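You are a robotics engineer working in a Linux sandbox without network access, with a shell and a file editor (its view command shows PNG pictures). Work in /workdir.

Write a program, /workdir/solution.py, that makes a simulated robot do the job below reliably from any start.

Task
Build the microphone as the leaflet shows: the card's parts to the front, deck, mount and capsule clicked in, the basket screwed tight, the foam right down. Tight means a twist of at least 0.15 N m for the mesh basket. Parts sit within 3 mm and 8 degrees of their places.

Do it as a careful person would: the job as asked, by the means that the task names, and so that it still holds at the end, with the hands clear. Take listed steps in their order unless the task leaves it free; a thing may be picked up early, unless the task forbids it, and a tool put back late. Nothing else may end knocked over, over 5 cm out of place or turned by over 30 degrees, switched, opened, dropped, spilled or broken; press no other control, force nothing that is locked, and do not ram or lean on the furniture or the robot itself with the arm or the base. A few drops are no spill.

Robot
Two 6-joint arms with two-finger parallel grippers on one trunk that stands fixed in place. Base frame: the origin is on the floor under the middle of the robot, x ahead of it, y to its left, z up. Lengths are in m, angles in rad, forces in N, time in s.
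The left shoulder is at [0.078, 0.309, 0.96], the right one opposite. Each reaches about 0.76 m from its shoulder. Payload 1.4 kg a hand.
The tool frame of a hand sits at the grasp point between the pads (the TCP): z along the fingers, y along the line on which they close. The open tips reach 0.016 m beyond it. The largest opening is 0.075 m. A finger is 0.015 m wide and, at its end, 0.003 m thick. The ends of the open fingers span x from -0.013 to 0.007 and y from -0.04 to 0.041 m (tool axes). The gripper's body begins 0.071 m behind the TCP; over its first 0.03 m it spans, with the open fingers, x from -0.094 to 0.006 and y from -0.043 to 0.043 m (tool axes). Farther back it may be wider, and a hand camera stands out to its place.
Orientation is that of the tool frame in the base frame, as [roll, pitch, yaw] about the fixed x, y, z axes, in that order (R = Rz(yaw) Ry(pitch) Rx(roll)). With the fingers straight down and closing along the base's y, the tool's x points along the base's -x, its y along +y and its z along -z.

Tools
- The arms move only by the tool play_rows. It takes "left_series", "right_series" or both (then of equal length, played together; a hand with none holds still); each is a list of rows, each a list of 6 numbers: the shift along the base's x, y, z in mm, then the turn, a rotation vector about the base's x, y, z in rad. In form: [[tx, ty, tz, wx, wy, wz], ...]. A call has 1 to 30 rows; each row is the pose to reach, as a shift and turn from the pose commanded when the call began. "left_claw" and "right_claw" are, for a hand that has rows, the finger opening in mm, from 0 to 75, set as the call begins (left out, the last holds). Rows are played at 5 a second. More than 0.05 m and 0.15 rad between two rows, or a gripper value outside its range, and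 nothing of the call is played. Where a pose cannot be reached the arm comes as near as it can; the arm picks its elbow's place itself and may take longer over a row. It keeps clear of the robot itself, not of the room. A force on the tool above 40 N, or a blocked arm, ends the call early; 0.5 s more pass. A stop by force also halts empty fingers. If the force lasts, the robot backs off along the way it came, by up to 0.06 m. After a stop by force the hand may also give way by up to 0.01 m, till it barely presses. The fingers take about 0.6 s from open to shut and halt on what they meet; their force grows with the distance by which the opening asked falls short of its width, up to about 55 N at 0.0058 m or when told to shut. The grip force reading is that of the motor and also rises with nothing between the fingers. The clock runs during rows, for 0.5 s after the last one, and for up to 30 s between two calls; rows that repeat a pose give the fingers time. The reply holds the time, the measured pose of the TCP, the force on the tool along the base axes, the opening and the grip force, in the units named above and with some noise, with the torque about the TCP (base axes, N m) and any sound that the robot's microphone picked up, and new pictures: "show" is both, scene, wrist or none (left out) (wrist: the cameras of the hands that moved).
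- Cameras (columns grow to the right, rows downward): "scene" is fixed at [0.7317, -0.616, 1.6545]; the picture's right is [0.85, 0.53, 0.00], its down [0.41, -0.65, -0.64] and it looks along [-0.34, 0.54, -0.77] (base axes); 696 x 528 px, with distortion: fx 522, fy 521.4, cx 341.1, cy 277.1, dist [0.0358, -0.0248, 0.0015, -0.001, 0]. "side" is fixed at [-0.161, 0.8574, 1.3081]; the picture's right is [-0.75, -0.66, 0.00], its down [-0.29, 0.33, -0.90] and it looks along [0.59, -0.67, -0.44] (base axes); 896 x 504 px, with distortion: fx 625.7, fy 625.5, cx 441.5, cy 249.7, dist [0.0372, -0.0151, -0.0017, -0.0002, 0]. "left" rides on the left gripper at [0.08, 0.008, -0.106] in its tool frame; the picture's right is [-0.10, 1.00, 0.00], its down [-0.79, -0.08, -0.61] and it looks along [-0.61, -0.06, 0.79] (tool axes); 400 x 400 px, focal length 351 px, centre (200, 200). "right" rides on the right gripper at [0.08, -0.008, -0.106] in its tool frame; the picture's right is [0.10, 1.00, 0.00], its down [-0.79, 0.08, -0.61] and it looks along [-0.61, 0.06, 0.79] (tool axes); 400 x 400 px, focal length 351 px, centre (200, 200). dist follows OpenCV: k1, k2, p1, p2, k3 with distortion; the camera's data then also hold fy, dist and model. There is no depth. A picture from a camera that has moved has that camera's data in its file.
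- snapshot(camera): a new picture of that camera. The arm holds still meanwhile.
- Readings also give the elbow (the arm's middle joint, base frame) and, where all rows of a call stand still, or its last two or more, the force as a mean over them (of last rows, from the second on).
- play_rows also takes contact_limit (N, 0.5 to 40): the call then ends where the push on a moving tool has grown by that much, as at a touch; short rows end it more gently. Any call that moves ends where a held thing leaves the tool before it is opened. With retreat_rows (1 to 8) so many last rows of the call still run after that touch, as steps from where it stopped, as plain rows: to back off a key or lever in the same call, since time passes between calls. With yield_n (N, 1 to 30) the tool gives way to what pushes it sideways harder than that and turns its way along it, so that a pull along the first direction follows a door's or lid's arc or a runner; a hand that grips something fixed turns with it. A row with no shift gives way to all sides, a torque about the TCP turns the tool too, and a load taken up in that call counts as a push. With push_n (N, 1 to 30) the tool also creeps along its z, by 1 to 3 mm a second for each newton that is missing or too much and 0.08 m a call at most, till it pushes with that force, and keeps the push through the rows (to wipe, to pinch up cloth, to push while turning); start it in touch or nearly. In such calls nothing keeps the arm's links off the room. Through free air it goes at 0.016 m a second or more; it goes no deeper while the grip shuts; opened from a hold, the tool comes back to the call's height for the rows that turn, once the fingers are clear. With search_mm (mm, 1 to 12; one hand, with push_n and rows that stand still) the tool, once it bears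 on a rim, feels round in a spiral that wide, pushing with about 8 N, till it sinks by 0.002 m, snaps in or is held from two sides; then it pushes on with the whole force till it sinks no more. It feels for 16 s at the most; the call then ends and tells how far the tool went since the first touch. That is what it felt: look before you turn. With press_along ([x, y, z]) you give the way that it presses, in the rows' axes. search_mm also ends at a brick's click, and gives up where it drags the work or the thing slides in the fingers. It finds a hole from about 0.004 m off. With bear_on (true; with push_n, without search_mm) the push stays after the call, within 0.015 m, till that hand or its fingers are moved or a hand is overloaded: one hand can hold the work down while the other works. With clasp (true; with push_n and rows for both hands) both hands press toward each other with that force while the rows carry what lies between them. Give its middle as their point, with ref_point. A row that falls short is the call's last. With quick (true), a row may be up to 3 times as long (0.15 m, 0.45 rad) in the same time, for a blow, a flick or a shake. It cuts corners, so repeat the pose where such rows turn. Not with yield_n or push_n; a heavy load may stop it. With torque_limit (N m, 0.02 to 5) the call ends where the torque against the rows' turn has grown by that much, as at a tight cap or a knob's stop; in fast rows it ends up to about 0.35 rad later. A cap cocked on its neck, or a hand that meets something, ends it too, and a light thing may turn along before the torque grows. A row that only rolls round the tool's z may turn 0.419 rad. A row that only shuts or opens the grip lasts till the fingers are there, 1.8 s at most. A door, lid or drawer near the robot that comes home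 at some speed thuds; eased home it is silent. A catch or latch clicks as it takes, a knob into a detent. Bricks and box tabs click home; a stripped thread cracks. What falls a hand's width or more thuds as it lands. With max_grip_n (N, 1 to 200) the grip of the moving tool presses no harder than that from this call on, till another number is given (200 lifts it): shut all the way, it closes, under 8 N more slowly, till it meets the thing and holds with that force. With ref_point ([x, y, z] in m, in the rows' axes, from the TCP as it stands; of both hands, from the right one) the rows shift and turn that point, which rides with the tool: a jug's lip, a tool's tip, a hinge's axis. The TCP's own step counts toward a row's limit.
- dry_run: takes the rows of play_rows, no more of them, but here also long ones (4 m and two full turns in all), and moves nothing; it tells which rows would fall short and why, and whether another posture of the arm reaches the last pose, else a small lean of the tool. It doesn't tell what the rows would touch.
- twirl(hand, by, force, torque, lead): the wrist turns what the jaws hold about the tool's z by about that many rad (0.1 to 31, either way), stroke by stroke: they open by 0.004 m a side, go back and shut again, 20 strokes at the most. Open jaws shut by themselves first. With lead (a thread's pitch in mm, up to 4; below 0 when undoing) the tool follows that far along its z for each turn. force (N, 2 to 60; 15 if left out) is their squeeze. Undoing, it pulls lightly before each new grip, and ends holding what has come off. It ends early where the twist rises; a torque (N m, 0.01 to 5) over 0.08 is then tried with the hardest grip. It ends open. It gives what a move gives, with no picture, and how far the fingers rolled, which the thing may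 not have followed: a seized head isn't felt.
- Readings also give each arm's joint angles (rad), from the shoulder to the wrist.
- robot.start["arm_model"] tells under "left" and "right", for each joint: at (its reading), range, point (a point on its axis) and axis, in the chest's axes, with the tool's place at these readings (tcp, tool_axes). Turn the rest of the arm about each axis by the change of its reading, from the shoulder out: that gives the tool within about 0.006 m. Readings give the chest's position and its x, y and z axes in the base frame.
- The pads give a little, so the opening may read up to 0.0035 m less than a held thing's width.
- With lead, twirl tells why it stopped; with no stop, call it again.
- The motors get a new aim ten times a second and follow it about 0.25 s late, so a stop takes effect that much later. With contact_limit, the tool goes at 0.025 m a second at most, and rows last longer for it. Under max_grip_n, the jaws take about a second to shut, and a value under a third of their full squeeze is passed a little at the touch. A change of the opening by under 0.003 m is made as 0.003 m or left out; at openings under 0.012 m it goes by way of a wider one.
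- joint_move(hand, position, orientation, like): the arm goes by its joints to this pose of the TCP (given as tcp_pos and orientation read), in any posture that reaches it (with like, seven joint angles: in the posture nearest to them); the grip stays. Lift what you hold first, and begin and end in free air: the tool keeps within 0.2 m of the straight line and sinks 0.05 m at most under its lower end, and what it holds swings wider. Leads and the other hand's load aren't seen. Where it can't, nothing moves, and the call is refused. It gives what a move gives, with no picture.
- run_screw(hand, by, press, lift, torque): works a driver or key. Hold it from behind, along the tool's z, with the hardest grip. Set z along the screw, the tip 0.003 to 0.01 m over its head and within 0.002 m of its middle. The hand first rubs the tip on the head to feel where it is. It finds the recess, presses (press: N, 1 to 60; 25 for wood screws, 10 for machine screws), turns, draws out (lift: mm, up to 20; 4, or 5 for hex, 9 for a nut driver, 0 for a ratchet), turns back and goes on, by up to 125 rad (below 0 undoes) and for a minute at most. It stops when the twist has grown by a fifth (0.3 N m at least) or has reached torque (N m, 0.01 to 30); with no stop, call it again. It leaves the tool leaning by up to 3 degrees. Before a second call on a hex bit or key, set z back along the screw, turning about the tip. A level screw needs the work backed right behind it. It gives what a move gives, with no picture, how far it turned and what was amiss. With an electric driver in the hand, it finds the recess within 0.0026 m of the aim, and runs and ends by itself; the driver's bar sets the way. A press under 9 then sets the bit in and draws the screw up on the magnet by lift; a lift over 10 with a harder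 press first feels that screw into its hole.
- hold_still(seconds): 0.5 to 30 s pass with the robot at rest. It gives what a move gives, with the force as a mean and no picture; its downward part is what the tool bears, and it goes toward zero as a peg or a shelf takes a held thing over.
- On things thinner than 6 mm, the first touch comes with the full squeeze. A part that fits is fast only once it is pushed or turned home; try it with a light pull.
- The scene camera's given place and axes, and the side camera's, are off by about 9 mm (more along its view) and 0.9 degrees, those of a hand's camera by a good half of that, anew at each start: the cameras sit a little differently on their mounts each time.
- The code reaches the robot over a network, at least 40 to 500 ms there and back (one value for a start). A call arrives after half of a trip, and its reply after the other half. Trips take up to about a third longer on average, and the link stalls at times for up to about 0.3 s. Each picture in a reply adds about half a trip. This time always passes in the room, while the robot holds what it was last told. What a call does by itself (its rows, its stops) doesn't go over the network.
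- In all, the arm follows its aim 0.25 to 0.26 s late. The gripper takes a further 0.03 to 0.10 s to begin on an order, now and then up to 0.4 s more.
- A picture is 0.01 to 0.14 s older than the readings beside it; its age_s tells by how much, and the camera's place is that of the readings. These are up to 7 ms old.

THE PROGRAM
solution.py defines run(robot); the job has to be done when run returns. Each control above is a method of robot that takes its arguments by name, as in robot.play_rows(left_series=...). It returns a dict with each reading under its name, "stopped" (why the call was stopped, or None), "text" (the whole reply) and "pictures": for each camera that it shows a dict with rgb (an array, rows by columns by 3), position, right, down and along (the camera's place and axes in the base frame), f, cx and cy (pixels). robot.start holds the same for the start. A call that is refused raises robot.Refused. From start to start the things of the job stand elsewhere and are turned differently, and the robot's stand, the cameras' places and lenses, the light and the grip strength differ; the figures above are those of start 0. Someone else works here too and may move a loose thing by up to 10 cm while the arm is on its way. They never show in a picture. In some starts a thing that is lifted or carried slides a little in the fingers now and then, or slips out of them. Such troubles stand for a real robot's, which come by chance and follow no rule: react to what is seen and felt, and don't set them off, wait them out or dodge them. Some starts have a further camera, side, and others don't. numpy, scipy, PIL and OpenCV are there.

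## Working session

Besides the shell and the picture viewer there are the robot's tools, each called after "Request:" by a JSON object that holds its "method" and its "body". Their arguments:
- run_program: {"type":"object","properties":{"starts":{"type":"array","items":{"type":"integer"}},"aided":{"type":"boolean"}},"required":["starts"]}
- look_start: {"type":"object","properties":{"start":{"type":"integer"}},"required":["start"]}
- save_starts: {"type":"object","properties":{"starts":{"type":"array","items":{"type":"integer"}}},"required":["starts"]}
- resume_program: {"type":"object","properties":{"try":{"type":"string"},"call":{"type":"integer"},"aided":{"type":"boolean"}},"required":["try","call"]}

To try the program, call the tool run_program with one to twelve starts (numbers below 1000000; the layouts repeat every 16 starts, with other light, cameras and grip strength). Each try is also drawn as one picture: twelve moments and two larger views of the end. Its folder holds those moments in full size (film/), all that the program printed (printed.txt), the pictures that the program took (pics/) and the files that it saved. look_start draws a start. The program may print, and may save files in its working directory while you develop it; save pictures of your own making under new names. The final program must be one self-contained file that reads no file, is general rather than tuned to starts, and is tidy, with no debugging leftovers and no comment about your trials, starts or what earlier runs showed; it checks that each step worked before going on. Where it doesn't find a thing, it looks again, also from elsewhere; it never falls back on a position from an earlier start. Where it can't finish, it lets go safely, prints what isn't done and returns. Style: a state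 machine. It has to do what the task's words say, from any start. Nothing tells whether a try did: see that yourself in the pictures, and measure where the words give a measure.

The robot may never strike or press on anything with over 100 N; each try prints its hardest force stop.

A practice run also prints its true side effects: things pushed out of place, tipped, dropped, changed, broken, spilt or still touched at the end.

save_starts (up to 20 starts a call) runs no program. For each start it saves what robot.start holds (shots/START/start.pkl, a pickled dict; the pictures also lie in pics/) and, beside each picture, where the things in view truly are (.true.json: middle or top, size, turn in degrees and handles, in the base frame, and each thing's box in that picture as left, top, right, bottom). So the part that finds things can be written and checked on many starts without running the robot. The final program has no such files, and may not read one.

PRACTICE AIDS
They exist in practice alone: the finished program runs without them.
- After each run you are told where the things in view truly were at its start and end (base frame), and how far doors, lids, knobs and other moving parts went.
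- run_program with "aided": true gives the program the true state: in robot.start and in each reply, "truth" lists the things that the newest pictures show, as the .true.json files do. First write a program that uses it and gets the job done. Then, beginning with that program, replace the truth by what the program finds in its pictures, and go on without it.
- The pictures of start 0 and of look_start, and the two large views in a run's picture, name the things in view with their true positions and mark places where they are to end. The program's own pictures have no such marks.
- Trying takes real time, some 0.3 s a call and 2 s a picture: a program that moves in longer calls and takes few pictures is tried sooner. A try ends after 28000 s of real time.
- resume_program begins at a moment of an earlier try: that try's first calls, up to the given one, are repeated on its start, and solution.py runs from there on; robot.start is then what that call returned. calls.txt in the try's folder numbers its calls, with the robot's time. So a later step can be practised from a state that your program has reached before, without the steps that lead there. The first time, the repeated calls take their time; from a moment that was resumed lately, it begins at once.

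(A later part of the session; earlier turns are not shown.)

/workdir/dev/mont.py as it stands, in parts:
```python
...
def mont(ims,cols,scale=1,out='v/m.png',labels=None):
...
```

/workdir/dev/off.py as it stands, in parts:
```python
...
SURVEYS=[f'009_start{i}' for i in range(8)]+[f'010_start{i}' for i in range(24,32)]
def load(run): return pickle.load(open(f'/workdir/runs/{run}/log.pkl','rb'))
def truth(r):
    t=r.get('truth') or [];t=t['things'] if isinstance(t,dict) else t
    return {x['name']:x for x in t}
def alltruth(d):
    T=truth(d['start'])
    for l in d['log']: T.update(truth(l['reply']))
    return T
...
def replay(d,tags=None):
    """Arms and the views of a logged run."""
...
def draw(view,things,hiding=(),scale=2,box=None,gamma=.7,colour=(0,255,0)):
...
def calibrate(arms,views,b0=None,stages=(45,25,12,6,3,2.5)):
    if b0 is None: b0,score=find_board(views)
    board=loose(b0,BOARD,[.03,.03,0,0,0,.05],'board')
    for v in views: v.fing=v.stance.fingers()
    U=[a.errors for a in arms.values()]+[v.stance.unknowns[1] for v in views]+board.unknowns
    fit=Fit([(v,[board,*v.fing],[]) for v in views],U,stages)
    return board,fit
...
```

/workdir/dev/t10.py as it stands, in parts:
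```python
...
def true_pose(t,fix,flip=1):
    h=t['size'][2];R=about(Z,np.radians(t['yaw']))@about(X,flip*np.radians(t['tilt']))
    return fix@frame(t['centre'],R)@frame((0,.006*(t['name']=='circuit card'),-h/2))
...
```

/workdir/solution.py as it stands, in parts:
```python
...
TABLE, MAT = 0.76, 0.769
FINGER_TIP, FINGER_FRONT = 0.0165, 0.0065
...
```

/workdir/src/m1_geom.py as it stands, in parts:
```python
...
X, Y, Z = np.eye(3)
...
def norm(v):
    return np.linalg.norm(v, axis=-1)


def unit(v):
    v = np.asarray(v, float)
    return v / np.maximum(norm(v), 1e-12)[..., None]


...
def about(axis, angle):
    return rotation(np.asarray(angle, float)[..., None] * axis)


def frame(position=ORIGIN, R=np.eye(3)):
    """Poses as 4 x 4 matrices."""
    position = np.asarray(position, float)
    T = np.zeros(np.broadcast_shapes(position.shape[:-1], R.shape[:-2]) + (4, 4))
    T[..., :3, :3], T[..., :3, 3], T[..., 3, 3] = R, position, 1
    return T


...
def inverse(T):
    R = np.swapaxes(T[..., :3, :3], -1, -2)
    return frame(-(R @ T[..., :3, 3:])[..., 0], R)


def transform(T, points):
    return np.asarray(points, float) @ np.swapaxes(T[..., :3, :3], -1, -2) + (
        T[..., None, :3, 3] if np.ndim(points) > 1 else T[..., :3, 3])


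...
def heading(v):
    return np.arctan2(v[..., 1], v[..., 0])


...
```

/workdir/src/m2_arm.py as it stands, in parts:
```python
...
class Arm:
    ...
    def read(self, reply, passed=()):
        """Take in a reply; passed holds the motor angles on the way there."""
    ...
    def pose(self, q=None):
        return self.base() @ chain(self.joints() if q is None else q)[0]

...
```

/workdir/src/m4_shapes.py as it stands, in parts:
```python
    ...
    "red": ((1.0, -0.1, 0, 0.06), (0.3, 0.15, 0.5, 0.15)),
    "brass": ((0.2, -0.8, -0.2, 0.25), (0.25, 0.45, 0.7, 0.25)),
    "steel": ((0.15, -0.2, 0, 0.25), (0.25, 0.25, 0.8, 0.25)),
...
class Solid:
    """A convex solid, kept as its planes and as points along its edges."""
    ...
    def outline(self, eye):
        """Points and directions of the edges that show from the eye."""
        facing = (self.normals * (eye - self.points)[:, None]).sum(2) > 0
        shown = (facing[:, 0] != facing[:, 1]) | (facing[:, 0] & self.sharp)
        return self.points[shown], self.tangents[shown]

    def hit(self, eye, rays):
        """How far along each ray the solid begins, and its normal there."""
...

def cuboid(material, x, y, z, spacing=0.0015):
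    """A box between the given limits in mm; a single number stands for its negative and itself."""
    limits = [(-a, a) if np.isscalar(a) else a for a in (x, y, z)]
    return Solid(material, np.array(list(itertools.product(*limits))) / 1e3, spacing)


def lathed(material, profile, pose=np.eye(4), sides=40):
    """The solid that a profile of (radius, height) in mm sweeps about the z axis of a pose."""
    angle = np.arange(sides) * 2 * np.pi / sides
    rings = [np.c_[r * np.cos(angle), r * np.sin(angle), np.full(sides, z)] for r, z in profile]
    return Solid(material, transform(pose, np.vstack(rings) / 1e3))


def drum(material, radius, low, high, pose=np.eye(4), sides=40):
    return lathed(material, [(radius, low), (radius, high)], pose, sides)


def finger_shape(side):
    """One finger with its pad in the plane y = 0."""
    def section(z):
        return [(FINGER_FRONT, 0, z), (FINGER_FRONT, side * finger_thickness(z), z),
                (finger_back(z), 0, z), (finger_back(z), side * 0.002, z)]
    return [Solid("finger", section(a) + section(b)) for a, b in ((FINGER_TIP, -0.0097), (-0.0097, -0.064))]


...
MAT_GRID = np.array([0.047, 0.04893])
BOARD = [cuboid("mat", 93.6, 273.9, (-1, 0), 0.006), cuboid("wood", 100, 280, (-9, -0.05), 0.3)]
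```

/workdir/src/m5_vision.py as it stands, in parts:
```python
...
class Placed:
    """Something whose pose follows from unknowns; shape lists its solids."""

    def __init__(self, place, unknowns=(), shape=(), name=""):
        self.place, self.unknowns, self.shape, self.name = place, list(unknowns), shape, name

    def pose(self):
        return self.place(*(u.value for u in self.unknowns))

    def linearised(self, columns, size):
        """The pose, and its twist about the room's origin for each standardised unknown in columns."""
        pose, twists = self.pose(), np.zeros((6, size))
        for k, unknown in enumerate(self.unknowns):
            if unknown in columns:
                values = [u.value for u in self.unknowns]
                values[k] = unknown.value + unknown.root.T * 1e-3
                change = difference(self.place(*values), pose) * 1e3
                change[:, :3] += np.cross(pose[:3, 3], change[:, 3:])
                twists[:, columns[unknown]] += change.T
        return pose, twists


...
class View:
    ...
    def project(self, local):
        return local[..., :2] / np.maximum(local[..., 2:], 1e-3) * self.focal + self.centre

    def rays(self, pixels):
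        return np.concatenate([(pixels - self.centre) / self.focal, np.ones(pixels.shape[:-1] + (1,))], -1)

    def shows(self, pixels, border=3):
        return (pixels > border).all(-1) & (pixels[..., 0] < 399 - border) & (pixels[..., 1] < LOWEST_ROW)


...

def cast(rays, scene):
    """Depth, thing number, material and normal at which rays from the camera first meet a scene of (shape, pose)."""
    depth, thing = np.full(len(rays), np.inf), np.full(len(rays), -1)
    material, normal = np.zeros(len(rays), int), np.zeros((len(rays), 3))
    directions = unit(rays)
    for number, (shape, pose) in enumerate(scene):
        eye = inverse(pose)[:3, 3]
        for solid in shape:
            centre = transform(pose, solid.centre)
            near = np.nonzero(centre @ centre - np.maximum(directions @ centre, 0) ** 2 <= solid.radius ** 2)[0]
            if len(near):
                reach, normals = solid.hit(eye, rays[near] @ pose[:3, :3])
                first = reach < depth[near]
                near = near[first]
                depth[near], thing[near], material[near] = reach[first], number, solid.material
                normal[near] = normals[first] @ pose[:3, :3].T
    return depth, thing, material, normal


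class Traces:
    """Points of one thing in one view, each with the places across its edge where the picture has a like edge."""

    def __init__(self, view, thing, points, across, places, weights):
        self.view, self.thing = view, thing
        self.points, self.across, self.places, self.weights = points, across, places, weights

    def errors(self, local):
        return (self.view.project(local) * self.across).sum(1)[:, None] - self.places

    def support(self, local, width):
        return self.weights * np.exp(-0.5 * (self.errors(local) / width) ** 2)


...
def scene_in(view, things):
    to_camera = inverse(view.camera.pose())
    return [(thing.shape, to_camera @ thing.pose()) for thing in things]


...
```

```bash
cd /workdir && cat dev/off.py dev/log.py dev/e5.py dev/t10.py dev/fake.py dev/mont.py
```

```text
"""Offline helpers: load the modules and logged runs."""
import glob,pickle,sys,time,os
for _f in sorted(glob.glob('/workdir/src/m*.py')): exec(compile(open(_f).read(),_f,'exec'))
sys.path.insert(0,'/workdir/dev')
from mont import mont
np.set_printoptions(precision=1,suppress=True,linewidth=190)
SURVEYS=[f'009_start{i}' for i in range(8)]+[f'010_start{i}' for i in range(24,32)]
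def load(run): return pickle.load(open(f'/workdir/runs/{run}/log.pkl','rb'))
def truth(r):
    t=r.get('truth') or [];t=t['things'] if isinstance(t,dict) else t
    return {x['name']:x for x in t}
def alltruth(d):
    T=truth(d['start'])
    for l in d['log']: T.update(truth(l['reply']))
    return T
TINT=np.array([1.24,1,1.03])
def replay(d,tags=None):
    """Arms and the views of a logged run."""
    arms={h:Arm(h,d['start']) for h in HANDS};views=[]
    for i,l in enumerate(d['log']):
        r=l['reply']
        if not r.get('pictures') or (tags and l['tag'] not in tags): continue
        st={}
        for h,a in arms.items():
            a.read(r)
            a.slack=l['arms'][h]['slack'] if 'arms' in l else BACKLASH*np.clip((a.motors-l['qc'][h])/.003,-1,1)
            st[h]=Stance(a)
        for h,p in r['pictures'].items():
            v=View(st[h],p,TINT);v.tag=l['tag'];v.index=i;v.truth=truth(r);v.stances=st;views.append(v)
    return arms,views
def draw(view,things,hiding=(),scale=2,box=None,gamma=.7,colour=(0,255,0)):
    im=cv2.resize((255*(view.rgb[...,::-1]/255.)**gamma).astype(np.uint8),None,fx=scale,fy=scale,interpolation=cv2.INTER_CUBIC)
    sc=scene_in(view,[*things,*hiding])
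    for n,t in enumerate(things):
        for tr in (trace_edges(view,t,sc,n,2.5),trace_grid(view,t,sc,n,2.5) if t.shape is BOARD else None):
            if tr is None: continue
            loc=transform(sc[n][1],tr.points);ok=tr.support(loc,1.).max(1)>.12
            for p,o in zip(view.project(loc),ok): cv2.circle(im,tuple(np.round(((p+.5)*scale-.5)*4).astype(int)),3,colour if o else (255,0,255),-1,cv2.LINE_AA,2)
    if box is not None:
        c,half=box;im=cv2.copyMakeBorder(im,*[400*scale]*4,cv2.BORDER_CONSTANT);u,v=(np.clip(np.round(c),-200,600).astype(int)+400)*scale;im=im[v-half*scale:v+half*scale,u-half*scale:u+half*scale]
    return cv2.rotate(im,cv2.ROTATE_180)
def calibrate(arms,views,b0=None,stages=(45,25,12,6,3,2.5)):
    if b0 is None: b0,score=find_board(views)
    board=loose(b0,BOARD,[.03,.03,0,0,0,.05],'board')
    for v in views: v.fing=v.stance.fingers()
    U=[a.errors for a in arms.values()]+[v.stance.unknowns[1] for v in views]+board.unknowns
    fit=Fit([(v,[board,*v.fing],[]) for v in views],U,stages)
    return board,fit
from scipy.spatial import cKDTree
def shape_system(fit,make,params,width=.7,delta=.03):
    """Information and pull for shape parameters (mm), with the poses eliminated. make(params)->{thing name: shape}."""
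    keys=list(params);base=make(params);trees=[]
    feat=lambda P,T:np.c_[P,np.abs(T)*.003]
    for k in keys:
        sh=make({**params,k:params[k]+delta});t={}
        for n,s in sh.items():
            P=np.vstack([x.points for x in s]);T=np.vstack([x.tangents for x in s]);P0=np.vstack([x.points for x in base[n]]);T0=np.vstack([x.tangents for x in base[n]])
            j=cKDTree(feat(P,T)).query(feat(P0,T0))[1];D=P[j]-P0;D-=T0*(D*T0).sum(1)[:,None];D/=delta;D[norm(D)>.004]=0
            t[n]=D
        trees.append(t)
    tree={n:cKDTree(np.vstack([x.points for x in s])) for n,s in base.items()}
    m=len(keys);n=len(fit.z);H=np.zeros((n+m,n+m));H[:n,:n]=np.eye(n);g=np.r_[fit.z,np.zeros(m)]
    for tr,(w,e,slope,rows) in zip(fit.traces,fit.equations(width)):
        S=np.zeros((len(w),m));key=getattr(tr.thing,'key',tr.thing.name)
        if key in base:
            dd,j=tree[key].query(tr.points);sl=slope@tr.thing.pose()[:3,:3]
            S=np.array([(t[key][j]*sl).sum(1)*(dd<1e-6) for t in trees]).T
        A=np.c_[rows,S];H+=A.T@(A*w[:,None]);g+=A.T@(w*e)
    K=np.linalg.solve(H[:n,:n],H[:n,n:]).T
    return H[n:,n:]-K@H[:n,n:],g[n:]-K@g[:n]


import pickle, time
np.set_printoptions(precision=1, suppress=True, linewidth=170)
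LOG = []
TAG = ['']
_call = Rig.call
def _logged(self, control, passed=None, **arguments):
    r = _call(self, control, passed, **arguments)
    LOG.append(dict(name=control, tag=TAG[0], args=arguments, reply=r,
                    arms={h: dict(motors=a.motors.copy(), slack=a.slack.copy(), command=a.command.copy(), errors=a.errors.value.copy()) for h, a in self.arms.items()}))
    if r['stopped']: print('STOP', len(LOG), TAG[0], r['stopped'])
    return r
Rig.call = _logged
def save_log(robot, **more):
    pickle.dump(dict(start=robot.start, log=LOG, **more), open('log.pkl', 'wb'))
def truth(r):
    t = r.get('truth') or []
    t = t['things'] if isinstance(t, dict) else t
    return {x['name']: x for x in t}


def open_view(camera, points):
    """Which points the cameras show clear of the open fingers, and from how far."""
    local = transform(inverse(camera), points)
    u, v = np.moveaxis(local[..., :2] / np.maximum(local[..., 2:], 1e-3) * 351 + 200, -1, 0)
    inside = (local[..., 2] > 0) & (np.abs(u - 200) < 180) & (v > 20)
    return inside & ((v < 150) | ((np.abs(u - 200) < 70) & (v < 290))), norm(local)


def run(robot):
    rig = Rig(robot)
    unknown = [TABLE_TOP, box_between((0.29, -1, 0), (1.2, 1, 0.9)), box_between((0.38, 0.15, 0), (1.2, 1, 1.03))]
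    def space(arm):
        o = rig.other(arm)
        return Space(arm, unknown, placed_balls(o, o.joints(), np.vstack([finger_balls(o.opening)[::3], hand_balls(o)])))
    def go(arm, q):
        r = space(arm).route(arm.joints(), q)
        if r is None: print('no route'); return
        rig.follow(arm, sampled(r, 0.04))
    def park(arm):
        go(arm, arm.solve(frame((0.24, 0.38 * np.sign(SHOULDER[arm.hand][1]), 1.0), tool_axes(0, 0.1)))[0])
    try:
        for arm in rig.arms.values():
            rig.synchronise(arm)
        for arm in rig.arms.values():
            park(arm)
        T = truth(robot.start)
        for hand, t in (('right', (.45, .0)), ('left', (.45, -.12))):
            arm = rig.arms[hand]; s = np.sign(SHOULDER[hand][1])
            q, sight = camera_poses(arm, np.array([*t, MAT]), (0.42, 0.5), (200, 110), 6000)
            cam = arm.pose(q) @ arm.camera_seat()
            cost = -(sight @ unit([.3, -s, -1.1])) * 3 + np.abs(cam[:, 2, 0]) + 10 * (space(arm).clearance(q) < 0.03)
            go(arm, q[cost.argmin()])
            TAG[0] = 'find'; rig.photograph(arm); TAG[0] = ''
            T.update(truth(rig.reply))
            if hand == 'right': park(arm)
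        b = T['microphone kit board']['centre'] if 'microphone kit board' in T else [.46, -.05]
        x, y = grid(np.linspace(-.13, .13, 9), np.linspace(-.39, .39, 27))
        cells = np.c_[x + b[0], y + b[1], 0 * x + .79]
        seen = np.zeros(len(cells))
        for hand in HANDS:
            arm = rig.arms[hand]; s = np.sign(SHOULDER[hand][1])
            q = np.vstack([camera_poses(arm, c, (0.27, 0.42), (200, 95), 300)[0] for c in cells[y * s > -.12][::7]])
            q = q[space(arm).clearance(q) > 0.03]
            cam = arm.pose(q) @ arm.camera_seat()
            vis, dist = open_view(cam, cells)
            worth = vis * np.minimum(1, 0.34 / dist) ** 4 * (cam[:, 2, 3:] - .79 > .55 * dist) * np.where(y * s > -.05, 1, .3)
            for k in range(5):
                i = (worth @ 0.3 ** seen / 10 - travel(arm.joints(), q)).argmax()
                go(arm, q[i]); seen += worth[i]
                TAG[0] = 'survey'; rig.photograph(arm); TAG[0] = ''
            park(arm)
        if not robot.start.get('truth'): print(np.round(seen.reshape(9, 27)).astype(int))
    finally:
        save_log(robot)
exec(open('dev/off.py').read())
import json
P=dict(f_r=56,f_h=10,f_cr=23,f_c0=44,f_c1=52,f_sr=21,f_s1=58,f_stem=8,f_cb=32,r_x0=14,r_x1=18,r_y=3,r_z=128,l_x=20,l_y0=-48,l_y1=-28,
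 c_x=16,c_t=.9,c_h=66,can_x=9,can_y=-13,can_z0=4,can_z1=19,cap_x=6,cap_y=-4.5,cap_r=3.3,cap_z0=23,cap_z1=37,
 t_r=23,t_in=21.5,t_h=80,
 d_sr=21,d_z0=8,d_r=23,d_z1=15,d_br=19.5,d_h=22,d_ir=11,d_x=8.5,d_y=6,
 m_x=8,m_y=5.5,m_h=29,m_sx=4.5,m_sy=2,m_c=2,
 k_r=16,k_t=4.5,k_z=27,k_bx=7,k_by=4.5,k_b0=7,k_b1=12,k_tx=4,k_ty=1.7,
 b_r=23,b_z=12,b_mr=23,b_z2=62,b_tr=17,b_h=70,b_in=20,
 o_r=29,o_z=48,o_r2=25,o_z2=58,o_tr=15,o_h=64,
 a_x=-50,a_y=130,a_px0=12,a_px1=19,a_py0=1.5,a_py1=7,a_h=24,a_bh=8,h_x=-45,h_y=-130,h_a=10,h_b=7,h_h=11)
if os.path.exists('dev/dims.json'): P.update(json.load(open('dev/dims.json')))
class N:
    def __init__(s,d): s.__dict__=d
def make(p):
    p=N(p);S={}
    S['microphone foot']=[drum('black',p.f_r,0,p.f_h,sides=64),drum('steel',p.f_stem,p.f_h,p.f_cb),lathed('steel',[(p.f_stem,p.f_cb),(p.f_cr,p.f_c0),(p.f_cr,p.f_c1)]),drum('steel',p.f_sr,p.f_c1,p.f_s1),
       cuboid('brass',(p.r_x0,p.r_x1),p.r_y,(p.f_s1,p.r_z)),cuboid('brass',(-p.r_x1,-p.r_x0),p.r_y,(p.f_s1,p.r_z)),cuboid('red',p.l_x,(p.l_y0,p.l_y1),(p.f_h-1,p.f_h+.1))]
    S['circuit card']=[cuboid('green',p.c_x,p.c_t,(0,p.c_h)),cuboid('steel',p.can_x,(p.can_y,-p.c_t),(p.can_z0,p.can_z1))]+[drum(m,p.cap_r,p.cap_z0,p.cap_z1,frame((s*p.cap_x/1e3,p.cap_y/1e3,0)),16) for m,s in(('yellow',-1),('blue',1))]
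    S['body tube']=[drum('blue',p.t_r,0,p.t_h),drum('any',p.t_in,-.05,1),drum('any',p.t_in,p.t_h-1,p.t_h+.05)]
    S['capsule deck']=[drum('steel',p.d_sr,0,p.d_z0),drum('steel',p.d_r,p.d_z0,p.d_z1),drum('brass',p.d_br,p.d_z1,p.d_h),drum('black',p.d_ir,p.d_h-1,p.d_h+.03),cuboid('any',p.d_x,p.d_y,(p.d_h-1,p.d_h+.06))]
    S['capsule mount']=[Solid('orange',np.array([(a*(p.m_x-c),b*(p.m_y-c),z) for a in(-1,1) for b in(-1,1) for c,z in((p.m_c*.6,0),(0,p.m_c),(0,p.m_h))])/1e3),cuboid('any',p.m_sx,p.m_sy,(p.m_h-1,p.m_h+.05))]
    S['microphone capsule']=[drum('brass',p.k_r,-p.k_t,p.k_t,frame((0,0,p.k_z/1e3),about(X,np.pi/2))),cuboid('white',p.k_bx,p.k_by,(p.k_b0,p.k_b1)),cuboid('steel',p.k_tx,p.k_ty,(0,p.k_b0))]
    S['mesh basket']=[drum('steel',p.b_r,0,p.b_z),lathed('mesh',[(p.b_mr,p.b_z),(p.b_mr,p.b_z2),(p.b_tr,p.b_h)]),drum('any',p.b_in,-.05,1)]
    S['foam hood']=[lathed('red',[(p.o_r,0),(p.o_r,p.o_z),(p.o_r2,p.o_z2),(p.o_tr,p.o_h)])]
    S['fixtures']=[cuboid('wood',(p.a_x+a*p.a_py0,p.a_x+a*p.a_py1),(p.a_y+b*p.a_px0,p.a_y+b*p.a_px1),(p.a_bh,p.a_h)) for a in(-1,1) for b in(-1,1)]+[cuboid('wood',(p.a_x-p.a_py1,p.a_x+p.a_py1),(p.a_y-p.a_px1,p.a_y+p.a_px1),(0,p.a_bh)),cuboid('wood',(p.h_x-p.h_b,p.h_x+p.h_b),(p.h_y-p.h_a,p.h_y+p.h_a),(0,p.h_h))]
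    return S
SH=make(P)
def true_pose(t,fix,flip=1):
    h=t['size'][2];R=about(Z,np.radians(t['yaw']))@about(X,flip*np.radians(t['tilt']))
    return fix@frame(t['centre'],R)@frame((0,.006*(t['name']=='circuit card'),-h/2))
def setup(run,tags=None):
    d=load(run);arms,views=replay(d,tags);views=[v for v in views if v.tag not in('fing','grip','find')];T=truth(d['start']);T={**alltruth(d),**T}
    b=T.get('microphone kit board',dict(centre=[.514,-.121],yaw=-88));B=frame((*b['centre'][:2],MAT),about(Z,np.radians(b['yaw']+90)))
    board,fit=calibrate(arms,views,B);fix=board.pose()@inverse(B);things=[]
    for n in SH:
        if n=='fixtures': things.append(Placed(board.place,board.unknowns,SH[n],n));continue
        t=T[n]
        if t['tilt']>3 and not(n in('microphone capsule','capsule mount') and run=='004_start3'): continue
        if n=='capsule mount' and run=='004_start3': t=[v.truth[n] for v in views if v.tag==n and n in v.truth][-1]
        cands=[loose(true_pose(t,fix,f),SH[n],[.002,.002,.00005 if t['tilt']<3 else .001,0,0,.03],n) for f in((1,-1) if t['tilt']>3 else(1,))]
        if len(cands)>1:
            vs=[v for v in views if v.tag==n];sc=[Fit([(v,[c],v.fing) for v in vs],c.unknowns,(8,4)).agreement(c)[0] for c in cands];print(n,sc);cands=[cands[int(np.argmax(sc))]]
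        things.append(cands[0])
    return views,board,things,fit.unknowns+[t.unknowns[0] for t in things]
if __name__=='__main__':
    D=[setup('004_start3'),setup('004_start0')]+[setup(r) for r in ('009_start2','009_start6','010_start27')]
    P0=dict(P);keys=list(P)
    for reach in eval(sys.argv[1]):
        SH=make(P);H=np.eye(len(P))*1.;g=0
        for views,board,things,U in D:
            for t in things: t.shape=SH[t.name]
            fit=Fit([(v,[board,*v.fing,*things],[]) for v in views],U,(reach,));h,gg=shape_system(fit,make,P,max(.7,reach*.35));H=H+h;g=g+gg
        x=np.linalg.solve(H,-g);P={k:round(float(v+np.clip(dx*1.3,-2,2)),2) for (k,v),dx in zip(P.items(),x)}
    sd=np.sqrt(np.diag(np.linalg.inv(H)));print(' '.join(f'{k}={v}'+('?' if s>.3 else '') for (k,v),s in zip(P.items(),sd)));json.dump(P,open('dev/dims.json','w'))
    views,board,things,U=D[0];SH=make(P)
    for t in things: t.shape=SH[t.name]
    ims=[]
    for n,ks,half,dz in(('capsule deck',(1,3),66,.011),('circuit card',(1,3),100,.03),('microphone capsule',(1,3),66,.02),('capsule mount',(1,3),66,.015),('mesh basket',(1,3),100,.035),('foam hood',(1,3),100,.03)):
        t=[t for t in things if t.name==n][0]
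        for k in ks:
            v=[v for v in views if v.tag==n][k];c=v.project(transform(inverse(v.camera.pose())@t.pose(),[0,0,dz]));ims.append(cv2.resize(draw(v,things,v.fing,scale=4,box=(c,half)),(340,340),interpolation=cv2.INTER_AREA))
    mont(ims,4,1,'v/a.png')
    vs=[v for v,_,_,_ in [(v,0,0,0) for v in D[1][0]] if v.tag=='microphone foot'];mont([draw(v,D[1][2],v.fing,scale=2,box=((200,150),150)) for v in vs[:2]],2,1,'v/b.png')
"""Kinematic stand-in for the robot: checks that a program runs."""
import pickle,sys,copy,time,os
exec(open('solution.py').read())
class Fake:
    class Refused(Exception): pass
    def __init__(s,S):
        s.start=pickle.load(open(f'/workdir/shots/{S}/start.pkl','rb'));s.n=0
        s.T={h:Arm(h,s.start).nominal_pose(Arm(h,s.start).motors) for h in HANDS};s.w={h:.075 for h in HANDS}
    def reply(s):
        r=dict(s.start);s.n+=1;r['stopped']=None;r['text']=''
        for h,T in s.T.items():
            q=solve_joints(shifted(T,-SHOULDER[h]))*JOINT_SIGN[h];q[4]+=np.pi/2
            r[h+'_joint angles']=list(np.insert(q,2,0));r[h+'_tcp_pos']=list(T[:3,3]);r[h+'_orientation']=[np.arctan2(T[2,1],T[2,2]),-np.arcsin(T[2,0]),np.arctan2(T[1,0],T[0,0])];r[h+'_grip_width']=s.w[h]
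        return r
    def play_rows(s,**k):
        for h in HANDS:
            if h+'_series' in k:
                a=np.array(k[h+'_series'])*[1e-3,1e-3,1e-3,1,1,1];assert len(a)<=30
                P=nudged(s.T[h],np.vstack([np.zeros(6),a]));d=difference(P[1:],P[:-1]);assert norm(d[:,:3]).max()<.05 and norm(d[:,3:]).max()<.15
                s.T[h]=P[-1]
        return s.reply()
    def joint_move(s,**k): return s.reply()
    def snapshot(s,camera):
        print(camera,s.T[camera][:3,3]*1e3,s.T[camera][:3,2]*100,solve_joints(shifted(s.T[camera],-SHOULDER[camera]))*57.3);return s.reply()
os.chdir('/tmp');t=time.time();f=Fake(int(sys.argv[1]));run(f);print(f.n,'calls',time.time()-t)
import sys,cv2,numpy as np
def mont(ims,cols,scale=1,out='v/m.png',labels=None):
    ims=[cv2.resize(i,None,fx=scale,fy=scale,interpolation=cv2.INTER_CUBIC) if scale!=1 else i.copy() for i in ims]
    H=max(i.shape[0] for i in ims);W=max(i.shape[1] for i in ims)
    rows=(len(ims)+cols-1)//cols
    o=np.zeros((rows*H,cols*W,3),np.uint8)
    for k,i in enumerate(ims):
        if labels: cv2.putText(i,str(labels[k]),(4,16),0,0.5,(0,255,255),1,cv2.LINE_AA)
        o[k//cols*H:k//cols*H+i.shape[0],k%cols*W:k%cols*W+i.shape[1]]=i
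    cv2.imwrite(out,o)
```

View /workdir/v/a.png

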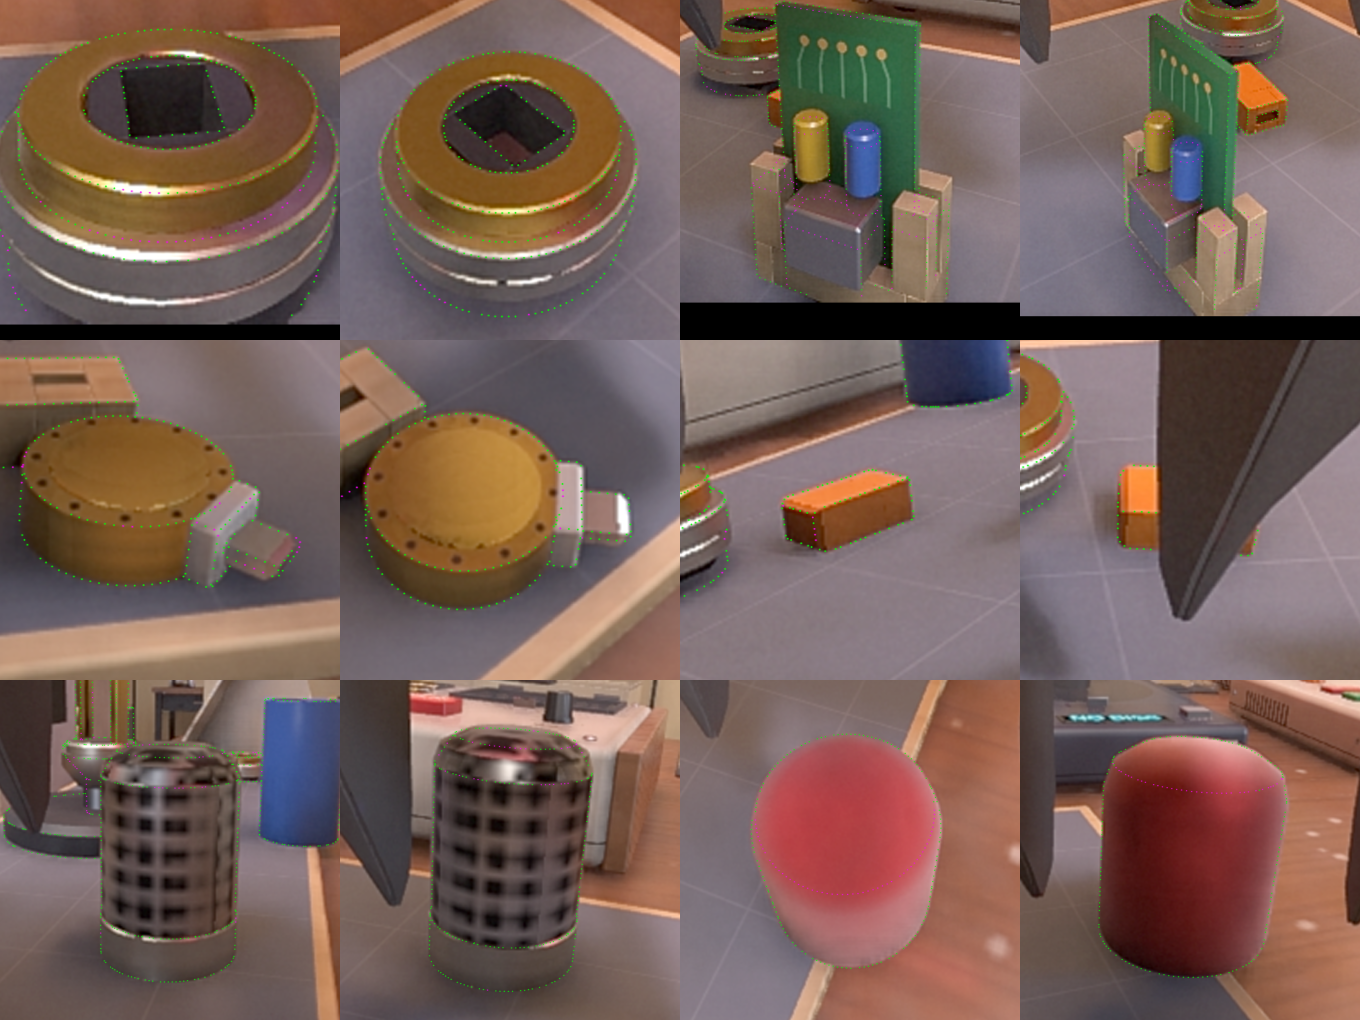

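View /workdir/v/b.png

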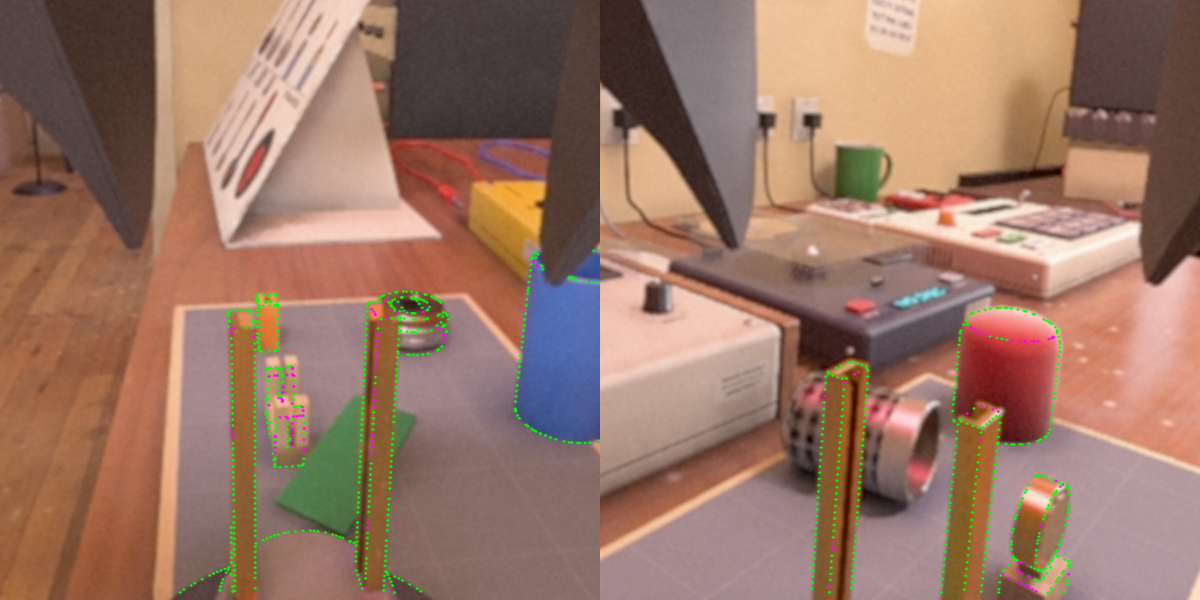

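```bash
cd /workdir && cat dev/dims.json; echo; ls start0/pics; cat start0/pics/000_scene.true.json 2>/dev/null | head -c 300; python3 - <<'E'
import json,glob
f=sorted(glob.glob('/workdir/shots/0/pics/*scene*.true.json'))[0]
d=json.load(open(f));d=d['things'] if isinstance(d,dict) else d
for t in d: print(t)
E
```

```text
{"f_r": 55.86, "f_h": 11.43, "f_cr": 22.07, "f_c0": 45.85, "f_c1": 50.95, "f_sr": 19.77, "f_s1": 53.17, "f_stem": 8.97, "f_cb": 31.56, "r_x0": 13.49, "r_x1": 18.34, "r_y": 4.39, "r_z": 127.49, "l_x": 19.63, "l_y0": -47.47, "l_y1": -26.32, "c_x": 15.87, "c_t": 1.22, "c_h": 65.57, "can_x": 9.04, "can_y": -12.16, "can_z0": 6.02, "can_z1": 21.85, "cap_x": 6.05, "cap_y": -4.71, "cap_r": 3.56, "cap_z0": 26.3, "cap_z1": 41.51, "t_r": 22.68, "t_in": 20.6, "t_h": 79.12, "d_sr": 21.19, "d_z0": 8.9, "d_r": 22.62, "d_z1": 15.17, "d_br": 19.55, "d_h": 21.49, "d_ir": 11.39, "d_x": 8.41, "d_y": 5.9, "m_x": 7.99, "m_y": 5.44, "m_h": 28.99, "m_sx": 4.27, "m_sy": 1.69, "m_c": 2.08, "k_r": 15.87, "k_t": 4.78, "k_z": 27.33, "k_bx": 6.83, "k_by": 4.7, "k_b0": 8.49, "k_b1": 12.62, "k_tx": 4.01, "k_ty": 0.86, "b_r": 22.68, "b_z": 13.9, "b_mr": 22.31, "b_z2": 59.83, "b_tr": 17.14, "b_h": 67.84, "b_in": 20.0, "o_r": 28.58, "o_z": 50.16, "o_r2": 26.1, "o_z2": 58.19, "o_tr": 17.37, "o_h": 62.9, "a_x": -45.35, "a_y": 130.11, "a_px0": 13.46, "a_px1": 20.89, "a_py0": 0.96, "a_py1": 6.54, "a_h": 24.31, "a_bh": 9.43, "h_x": -44.86, "h_y": -130.13, "h_a": 11.97, "h_b": 9.01, "h_h": 11.57}
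000_left.json
000_left.png
000_right.json
000_right.png
000_scene.json
000_scene.png
000_side.json
000_side.png
{'name': 'microphone foot', 'centre': [0.458, -0.132, 0.833], 'size': [0.112, 0.112, 0.128], 'yaw': 5.0, 'tilt': 0, 'foot_top_z': [0.769, 0.897], 'box': [330, 305, 387, 373]}
{'name': 'circuit card', 'centre': [0.49, -0.023, 0.774], 'size': [0.032, 0.014, 0.066], 'yaw': -39.0, 'tilt': 104, 'foot_top_z': [0.759, 0.789], 'box': [381, 302, 417, 328]}
{'name': 'body tube', 'centre': [0.601, 0.015, 0.809], 'size': [0.046, 0.046, 0.08], 'yaw': -53.0, 'tilt': 0, 'foot_top_z': [0.769, 0.849], 'box': [445, 296, 476, 338]}
{'name': 'foam hood', 'centre': [0.554, -0.372, 0.801], 'size': [0.058, 0.058, 0.064], 'yaw': -170.0, 'tilt': 0, 'foot_top_z': [0.769, 0.832], 'box': [315, 452, 352, 499]}
{'name': 'capsule deck', 'centre': [0.546, 0.101, 0.78], 'size': [0.046, 0.046, 0.022], 'yaw': -88.0, 'tilt': 0, 'foot_top_z': [0.769, 0.791], 'box': [439, 275, 461, 296]}
{'name': 'capsule mount', 'centre': [0.461, 0.097, 0.783], 'size': [0.016, 0.011, 0.029], 'yaw': -88.0, 'tilt': 0, 'foot_top_z': [0.769, 0.798], 'box': [410, 262, 418, 277]}
{'name': 'microphone capsule', 'centre': [0.475, -0.252, 0.794], 'size': [0.032, 0.01, 0.043], 'yaw': -88.0, 'tilt': 0, 'foot_top_z': [0.773, 0.816], 'box': [326, 383, 339, 402]}
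{'name': 'mesh basket', 'centre': [0.577, -0.267, 0.792], 'size': [0.046, 0.046, 0.07], 'yaw': 13.0, 'tilt': 90, 'foot_top_z': [0.769, 0.815], 'box': [355, 411, 399, 449]}
{'name': 'microphone leaflet', 'centre': [0.516, 0.506, 0.893], 'size': [0.42, 0.193, 0.265], 'yaw': -86.0, 'tilt': 0, 'foot_top_z': [0.76, 1.025], 'box': [440, 54, 581, 249]}
{'name': 'red test lead first plug', 'centre': [0.67, 0.416, 0.766], 'size': [0.014, 0.014, 0.078], 'yaw': 180.0, 'tilt': 90, 'foot_top_z': [0.757, 0.776], 'box': [547, 214, 560, 235]}
```

```bash
cd /workdir
cat > dev/t11.py <<'E'
exec(open('dev/t10.py').read().split("if __name__")[0])
ims=[];lab=[]
for run in ('004_start0','004_start3'):
    d=load(run);arms,views=replay(d);views=[v for v in views if v.tag not in('fing','grip','find')];T={**alltruth(d),**truth(d['start'])}
    b=T.get('microphone kit board',dict(centre=[.514,-.121],yaw=-88));B=frame((*b['centre'][:2],MAT),about(Z,np.radians(b['yaw']+90)))
    board,fit=calibrate(arms,views,B);fix=board.pose()@inverse(B)
    for n,dz,size,cnt in(('capsule deck',.011,.03,2),('microphone foot',.045,.04,2),('body tube',.045,.052,1),('microphone capsule',.022,.028,2 if run[-1]=='0' else 0)):
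        P=true_pose(T[n],fix);c=[]
        for v in views:
            cam=v.camera.pose();p=transform(P,[0,0,dz]);l=transform(inverse(cam),p);px=v.project(l);h=size*351/l[2]
            if l[2]>.05 and v.shows(px,h*.7) and cast(v.rays(px[None]),scene_in(v,v.fing))[1][0]<0:
                el=np.degrees(np.arcsin((cam[2,3]-p[2])/norm(l)));c.append((l[2]*100+el*(.4 if n!='body tube' else -.3),el,px,h,v,np.degrees(heading(transform(inverse(P),cam[:3,3])))))
        c.sort(key=lambda x:x[0])
        if n=='microphone capsule': c=[x for x in c if 30<x[5]<150][:1]+[x for x in c if -150<x[5]<-30][:1]
        for _,el,px,h,v,az in c[:cnt]:
            ims.append(cv2.resize(draw(v,[],scale=4,box=(px,int(h))),(330,330),interpolation=cv2.INTER_AREA));lab.append(f'{n[-7:]} el{el:.0f} az{az:.0f}')
mont(ims,4,1,'v/a.png',lab)
E
python3 dev/t11.py
```

```text
(no output)
```

View /workdir/v/a.png

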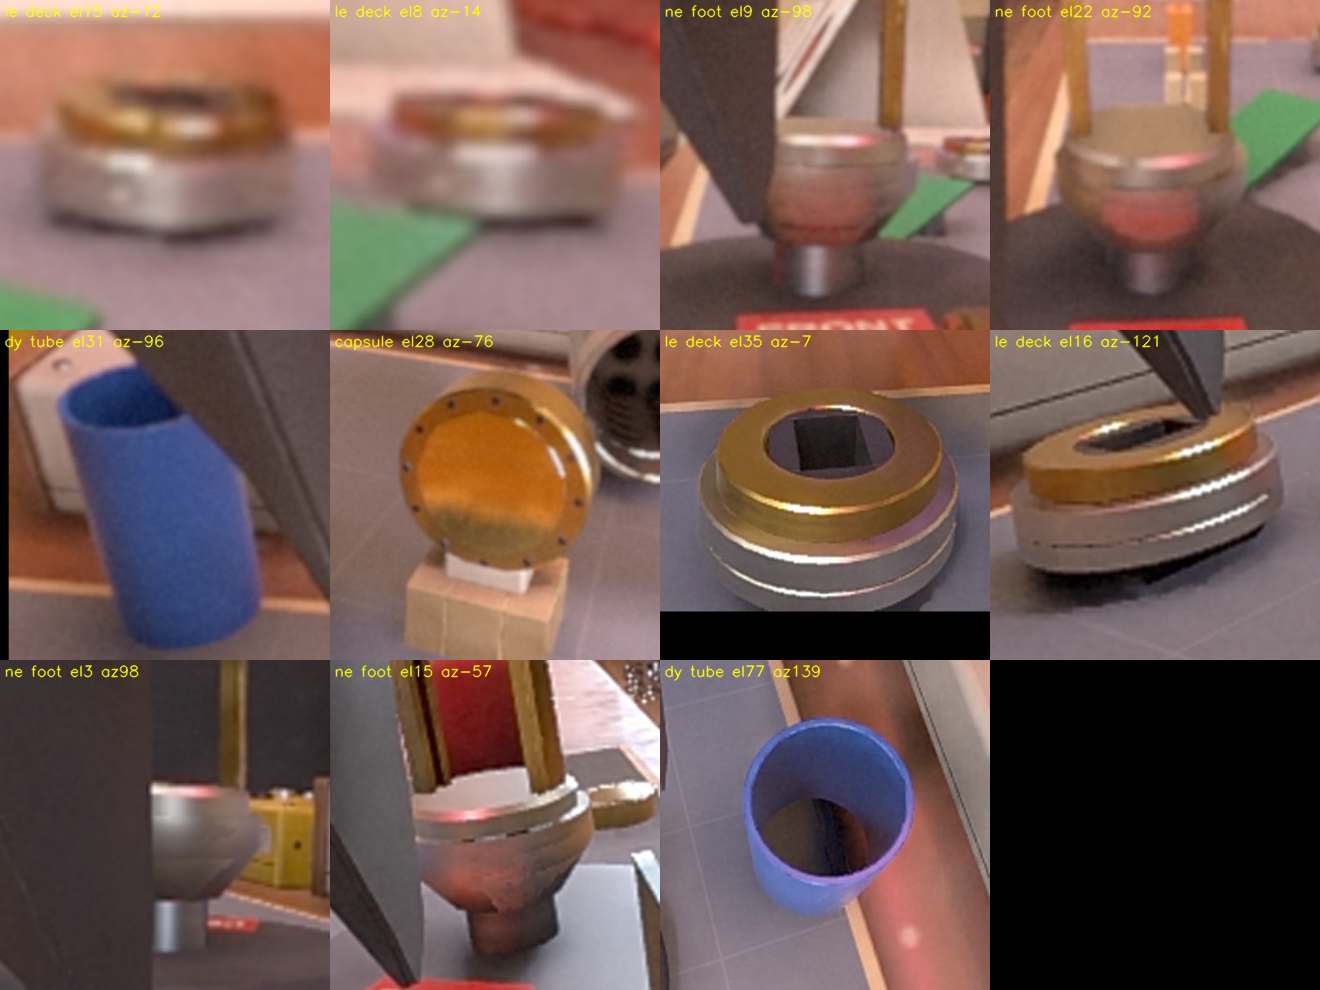

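```bash
cd /workdir && python3 - <<'E'
import re
s=open('src/m4_shapes.py').read()
s=s.replace('''def cuboid(material, x, y, z, spacing=0.0015):''','''class Shape:
    """The solids that a thing is drawn with, and a ball round them all."""

    def __init__(self, *solids):
        self.solids = solids
        self.corners = np.vstack([solid.corners for solid in solids])
        self.centre = (self.corners.min(0) + self.corners.max(0)) / 2
        self.radius = norm(self.corners - self.centre).max()


def cuboid(material, x, y, z, spacing=0.0015):''')
s=s.replace('''    return [Solid("finger", section(a) + section(b)) for a, b in ((FINGER_TIP, -0.0097), (-0.0097, -0.064))]''','''    return Shape(*(Solid("finger", section(a) + section(b)) for a, b in ((FINGER_TIP, -0.0097), (-0.0097, -0.064))))''')
s=s.replace('''BOARD = [cuboid("mat", 93.6, 273.9, (-1, 0), 0.006), cuboid("wood", 100, 280, (-9, -0.05), 0.3)]''','''BOARD = Shape(cuboid("mat", 93.6, 273.9, (-1, 0), 0.006), cuboid("wood", 100, 280, (-9, -0.05), 0.3))
RACK_PLACE, HOLDER_PLACE = np.array([-0.045, 0.13, 0]), np.array([-0.045, -0.13, 0])
RACK = Shape(cuboid("wood", 6.6, 21, (0, 9.4)),
             *(cuboid("wood", (1.2 * a, 6.6 * a), (13.5 * b, 21 * b), (9.4, 24.4)) for a in (-1, 1) for b in (-1, 1)))
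HOLDER = Shape(cuboid("wood", 9, 12, (0, 11.6)))

# A part's frame sits in the middle of its bottom, with z up and its front toward -y.
FOOT = Shape(drum("black", 56, 0, 11.5, sides=64), drum("steel", 9, 11.5, 27),
             lathed("steel", [(12.5, 27), (21, 38), (23, 44), (23, 47)]), drum("steel", 20.3, 47, 53),
             *(cuboid("brass", (13.5 * a, 18.4 * a), 4.4, (53, 127.6)) for a in (-1, 1)),
             cuboid("label", 19.7, (-47.5, -26.3), (10.5, 11.6)))
CARD = Shape(cuboid("green", 16, 1.2, (0, 66)), cuboid("steel", 9, (-12.4, -1.2), (6, 22)),
             *(drum(material, 3.6, 26.3, 41.6, frame((x, -0.0047, 0)), 16)
               for material, x in (("yellow", -0.006), ("blue", 0.006))))
TUBE = Shape(drum("blue", 22.9, 0, 79.7), drum("any", 20.8, -0.05, 1), drum("any", 20.8, 78.7, 79.75))
DECK = Shape(drum("black", 20.3, 0, 4), drum("steel", 22.8, 4, 15.2), drum("brass", 19.6, 15.2, 21.6),
             drum("black", 11.4, 20.6, 21.63), cuboid("black", 8.4, 5.9, (20.6, 21.66)))
MOUNT = Shape(Solid("orange", np.array([(a * (8 - cut), b * (5.5 - cut), z) for a in (-1, 1) for b in (-1, 1)
                                        for cut, z in ((1.2, 0), (0, 2), (0, 29))]) / 1e3),
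              cuboid("any", 4.3, 1.7, (28, 29.05)))
CAPSULE = Shape(drum("brass", 16, -4.8, 4.8, frame((0, 0, 0.0273), about(X, np.pi / 2))),
                cuboid("white", 6.9, 4.7, (8.5, 12.6)), cuboid("steel", 4, 1.3, (0, 8.5)))
BASKET = Shape(drum("steel", 22.9, 0, 14), lathed("mesh", [(22.5, 14), (22.5, 60), (20.5, 65), (17, 68), (6, 69.8)]),
               drum("any", 20, -0.05, 1))
FOAM = Shape(lathed("red", [(28.8, 0), (28.8, 50), (26.2, 58.2), (17.4, 63.2)]))''')
s=s.replace('''    "brass":''','''    "label": ((1.0, -0.1, 0, 0.06), (0.3, 0.15, 0.5, 0.15)),
    "brass":''')
open('src/m4_shapes.py','w').write(s)

s=open('src/m5_vision.py').read()
old=s[s.index('def cast(rays, scene):'):s.index('class Traces:')]
new='''def passing(directions, centre, radius):
    """Which rays from the camera pass through a ball."""
    return np.nonzero(centre @ centre - np.maximum(directions @ centre, 0) ** 2 <= radius ** 2)[0]


def cast(rays, scene):
    """Depth, thing number, material and normal at which rays from the camera first meet a scene of (shape, pose)."""
    depth, thing = np.full(len(rays), np.inf), np.full(len(rays), -1)
    material, normal = np.zeros(len(rays), int), np.zeros((len(rays), 3))
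    directions = unit(rays)
    for number, (shape, pose) in enumerate(scene):
        R, place = pose[:3, :3], pose[:3, 3]
        within = passing(directions, R @ shape.centre + place, shape.radius)
        for solid in shape.solids if len(within) else ():
            near = within[passing(directions[within], R @ solid.centre + place, solid.radius)]
            if len(near):
                reach, normals = solid.hit(-place @ R, rays[near] @ R)
                first = reach < depth[near]
                near = near[first]
                depth[near], thing[near], material[near] = reach[first], number, solid.material
                normal[near] = normals[first] @ R.T
    return depth, thing, material, normal


'''
s=s.replace(old,new)
s=s.replace('''    eye = inverse(pose)[:3, 3]
    points, tangents = map(np.vstack, zip(*(solid.outline(eye) for solid in shape[:1 if shape is BOARD else None])))''','''    if not len(passing(Z[None], transform(pose, shape.centre), shape.radius + 0.63 * norm(transform(pose, shape.centre)))):
        return None
    solids = shape.solids[:1] if shape is BOARD else shape.solids
    points, tangents = map(np.vstack, zip(*(solid.outline(inverse(pose)[:3, 3]) for solid in solids)))''')
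s=s.replace('shape=(), name=""','shape=None, name=""').replace('"""Something whose pose follows from unknowns; shape lists its solids."""','"""Something with a shape whose pose follows from unknowns."""')
open('src/m5_vision.py','w').write(s)
E
cat >> dev/off.py <<'E'
SHAPES={'microphone foot':FOOT,'circuit card':CARD,'body tube':TUBE,'capsule deck':DECK,'capsule mount':MOUNT,'microphone capsule':CAPSULE,'mesh basket':BASKET,'foam hood':FOAM}
def true_pose(t,fix=np.eye(4),flip=1):
    h=t['size'][2];R=about(Z,np.radians(t['yaw']))@about(X,flip*np.radians(t['tilt']))
    return fix@frame(t['centre'],R)@frame((0,.0057*(t['name']=='circuit card'),-h/2))
def true_board(T):
    b=T.get('microphone kit board',dict(centre=[.514,-.121],yaw=-88));return frame((*b['centre'][:2],MAT),about(Z,np.radians(b['yaw']+90)))
E
cat > dev/t12.py <<'E'
# calibrate every survey once, cache plain camera poses + refined true part poses
exec(open('dev/off.py').read())
def one(run):
    d=load(run);arms,views=replay(d);views=[v for v in views if v.tag not in('fing','grip')];T={**alltruth(d),**truth(d['start'])}
    B=true_board(T);board,fit=calibrate(arms,views,B,(25,12,6,3,2.5));fix=board.pose()@inverse(B)
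    out=dict(board=board.pose(),fix=fix,T=T,cams=[v.camera.pose() for v in views],tools=[v.stance.pose() for v in views],hands=[v.stance.arm.hand for v in views],rgb=[v.rgb for v in views],tags=[v.tag for v in views],opening=[v.stance.opening for v in views],
        f=[v.focal for v in views],moved={n:[tuple(v.truth[n]['centre']) for v in views if n in v.truth] for n in SHAPES})
    pickle.dump(out,open(f'cache/{run}.pkl','wb'))
    return run,[n for n,m in out['moved'].items() if len(m) and np.ptp(m,axis=0).max()>.003],[n for n in SHAPES if n not in T]
if __name__=='__main__':
    os.makedirs('cache',exist_ok=True)
    for r in SURVEYS[int(sys.argv[1])::2]+[('004_start0','004_start3')[int(sys.argv[1])]]: print(one(r))
E
export OMP_NUM_THREADS=1 OPENBLAS_NUM_THREADS=1; time (python3 dev/t12.py 0 & python3 dev/t12.py 1; wait)
```

```text
('009_start0', [], [])
('009_start2', [], [])
('009_start4', [], [])
('009_start6', [], [])
('010_start24', [], [])
('010_start26', [], [])
('010_start28', [], [])
('010_start30', [], [])
('004_start0', [], [])
('009_start1', [], [])
('009_start3', [], [])
('009_start5', [], [])
('009_start7', [], [])
('010_start25', [], [])
('010_start27', [], [])
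('010_start29', [], [])
('010_start31', [], [])
('004_start3', ['capsule mount'], [])
real	0m45.216s
user	1m22.091s
sys	0m1.465s
```

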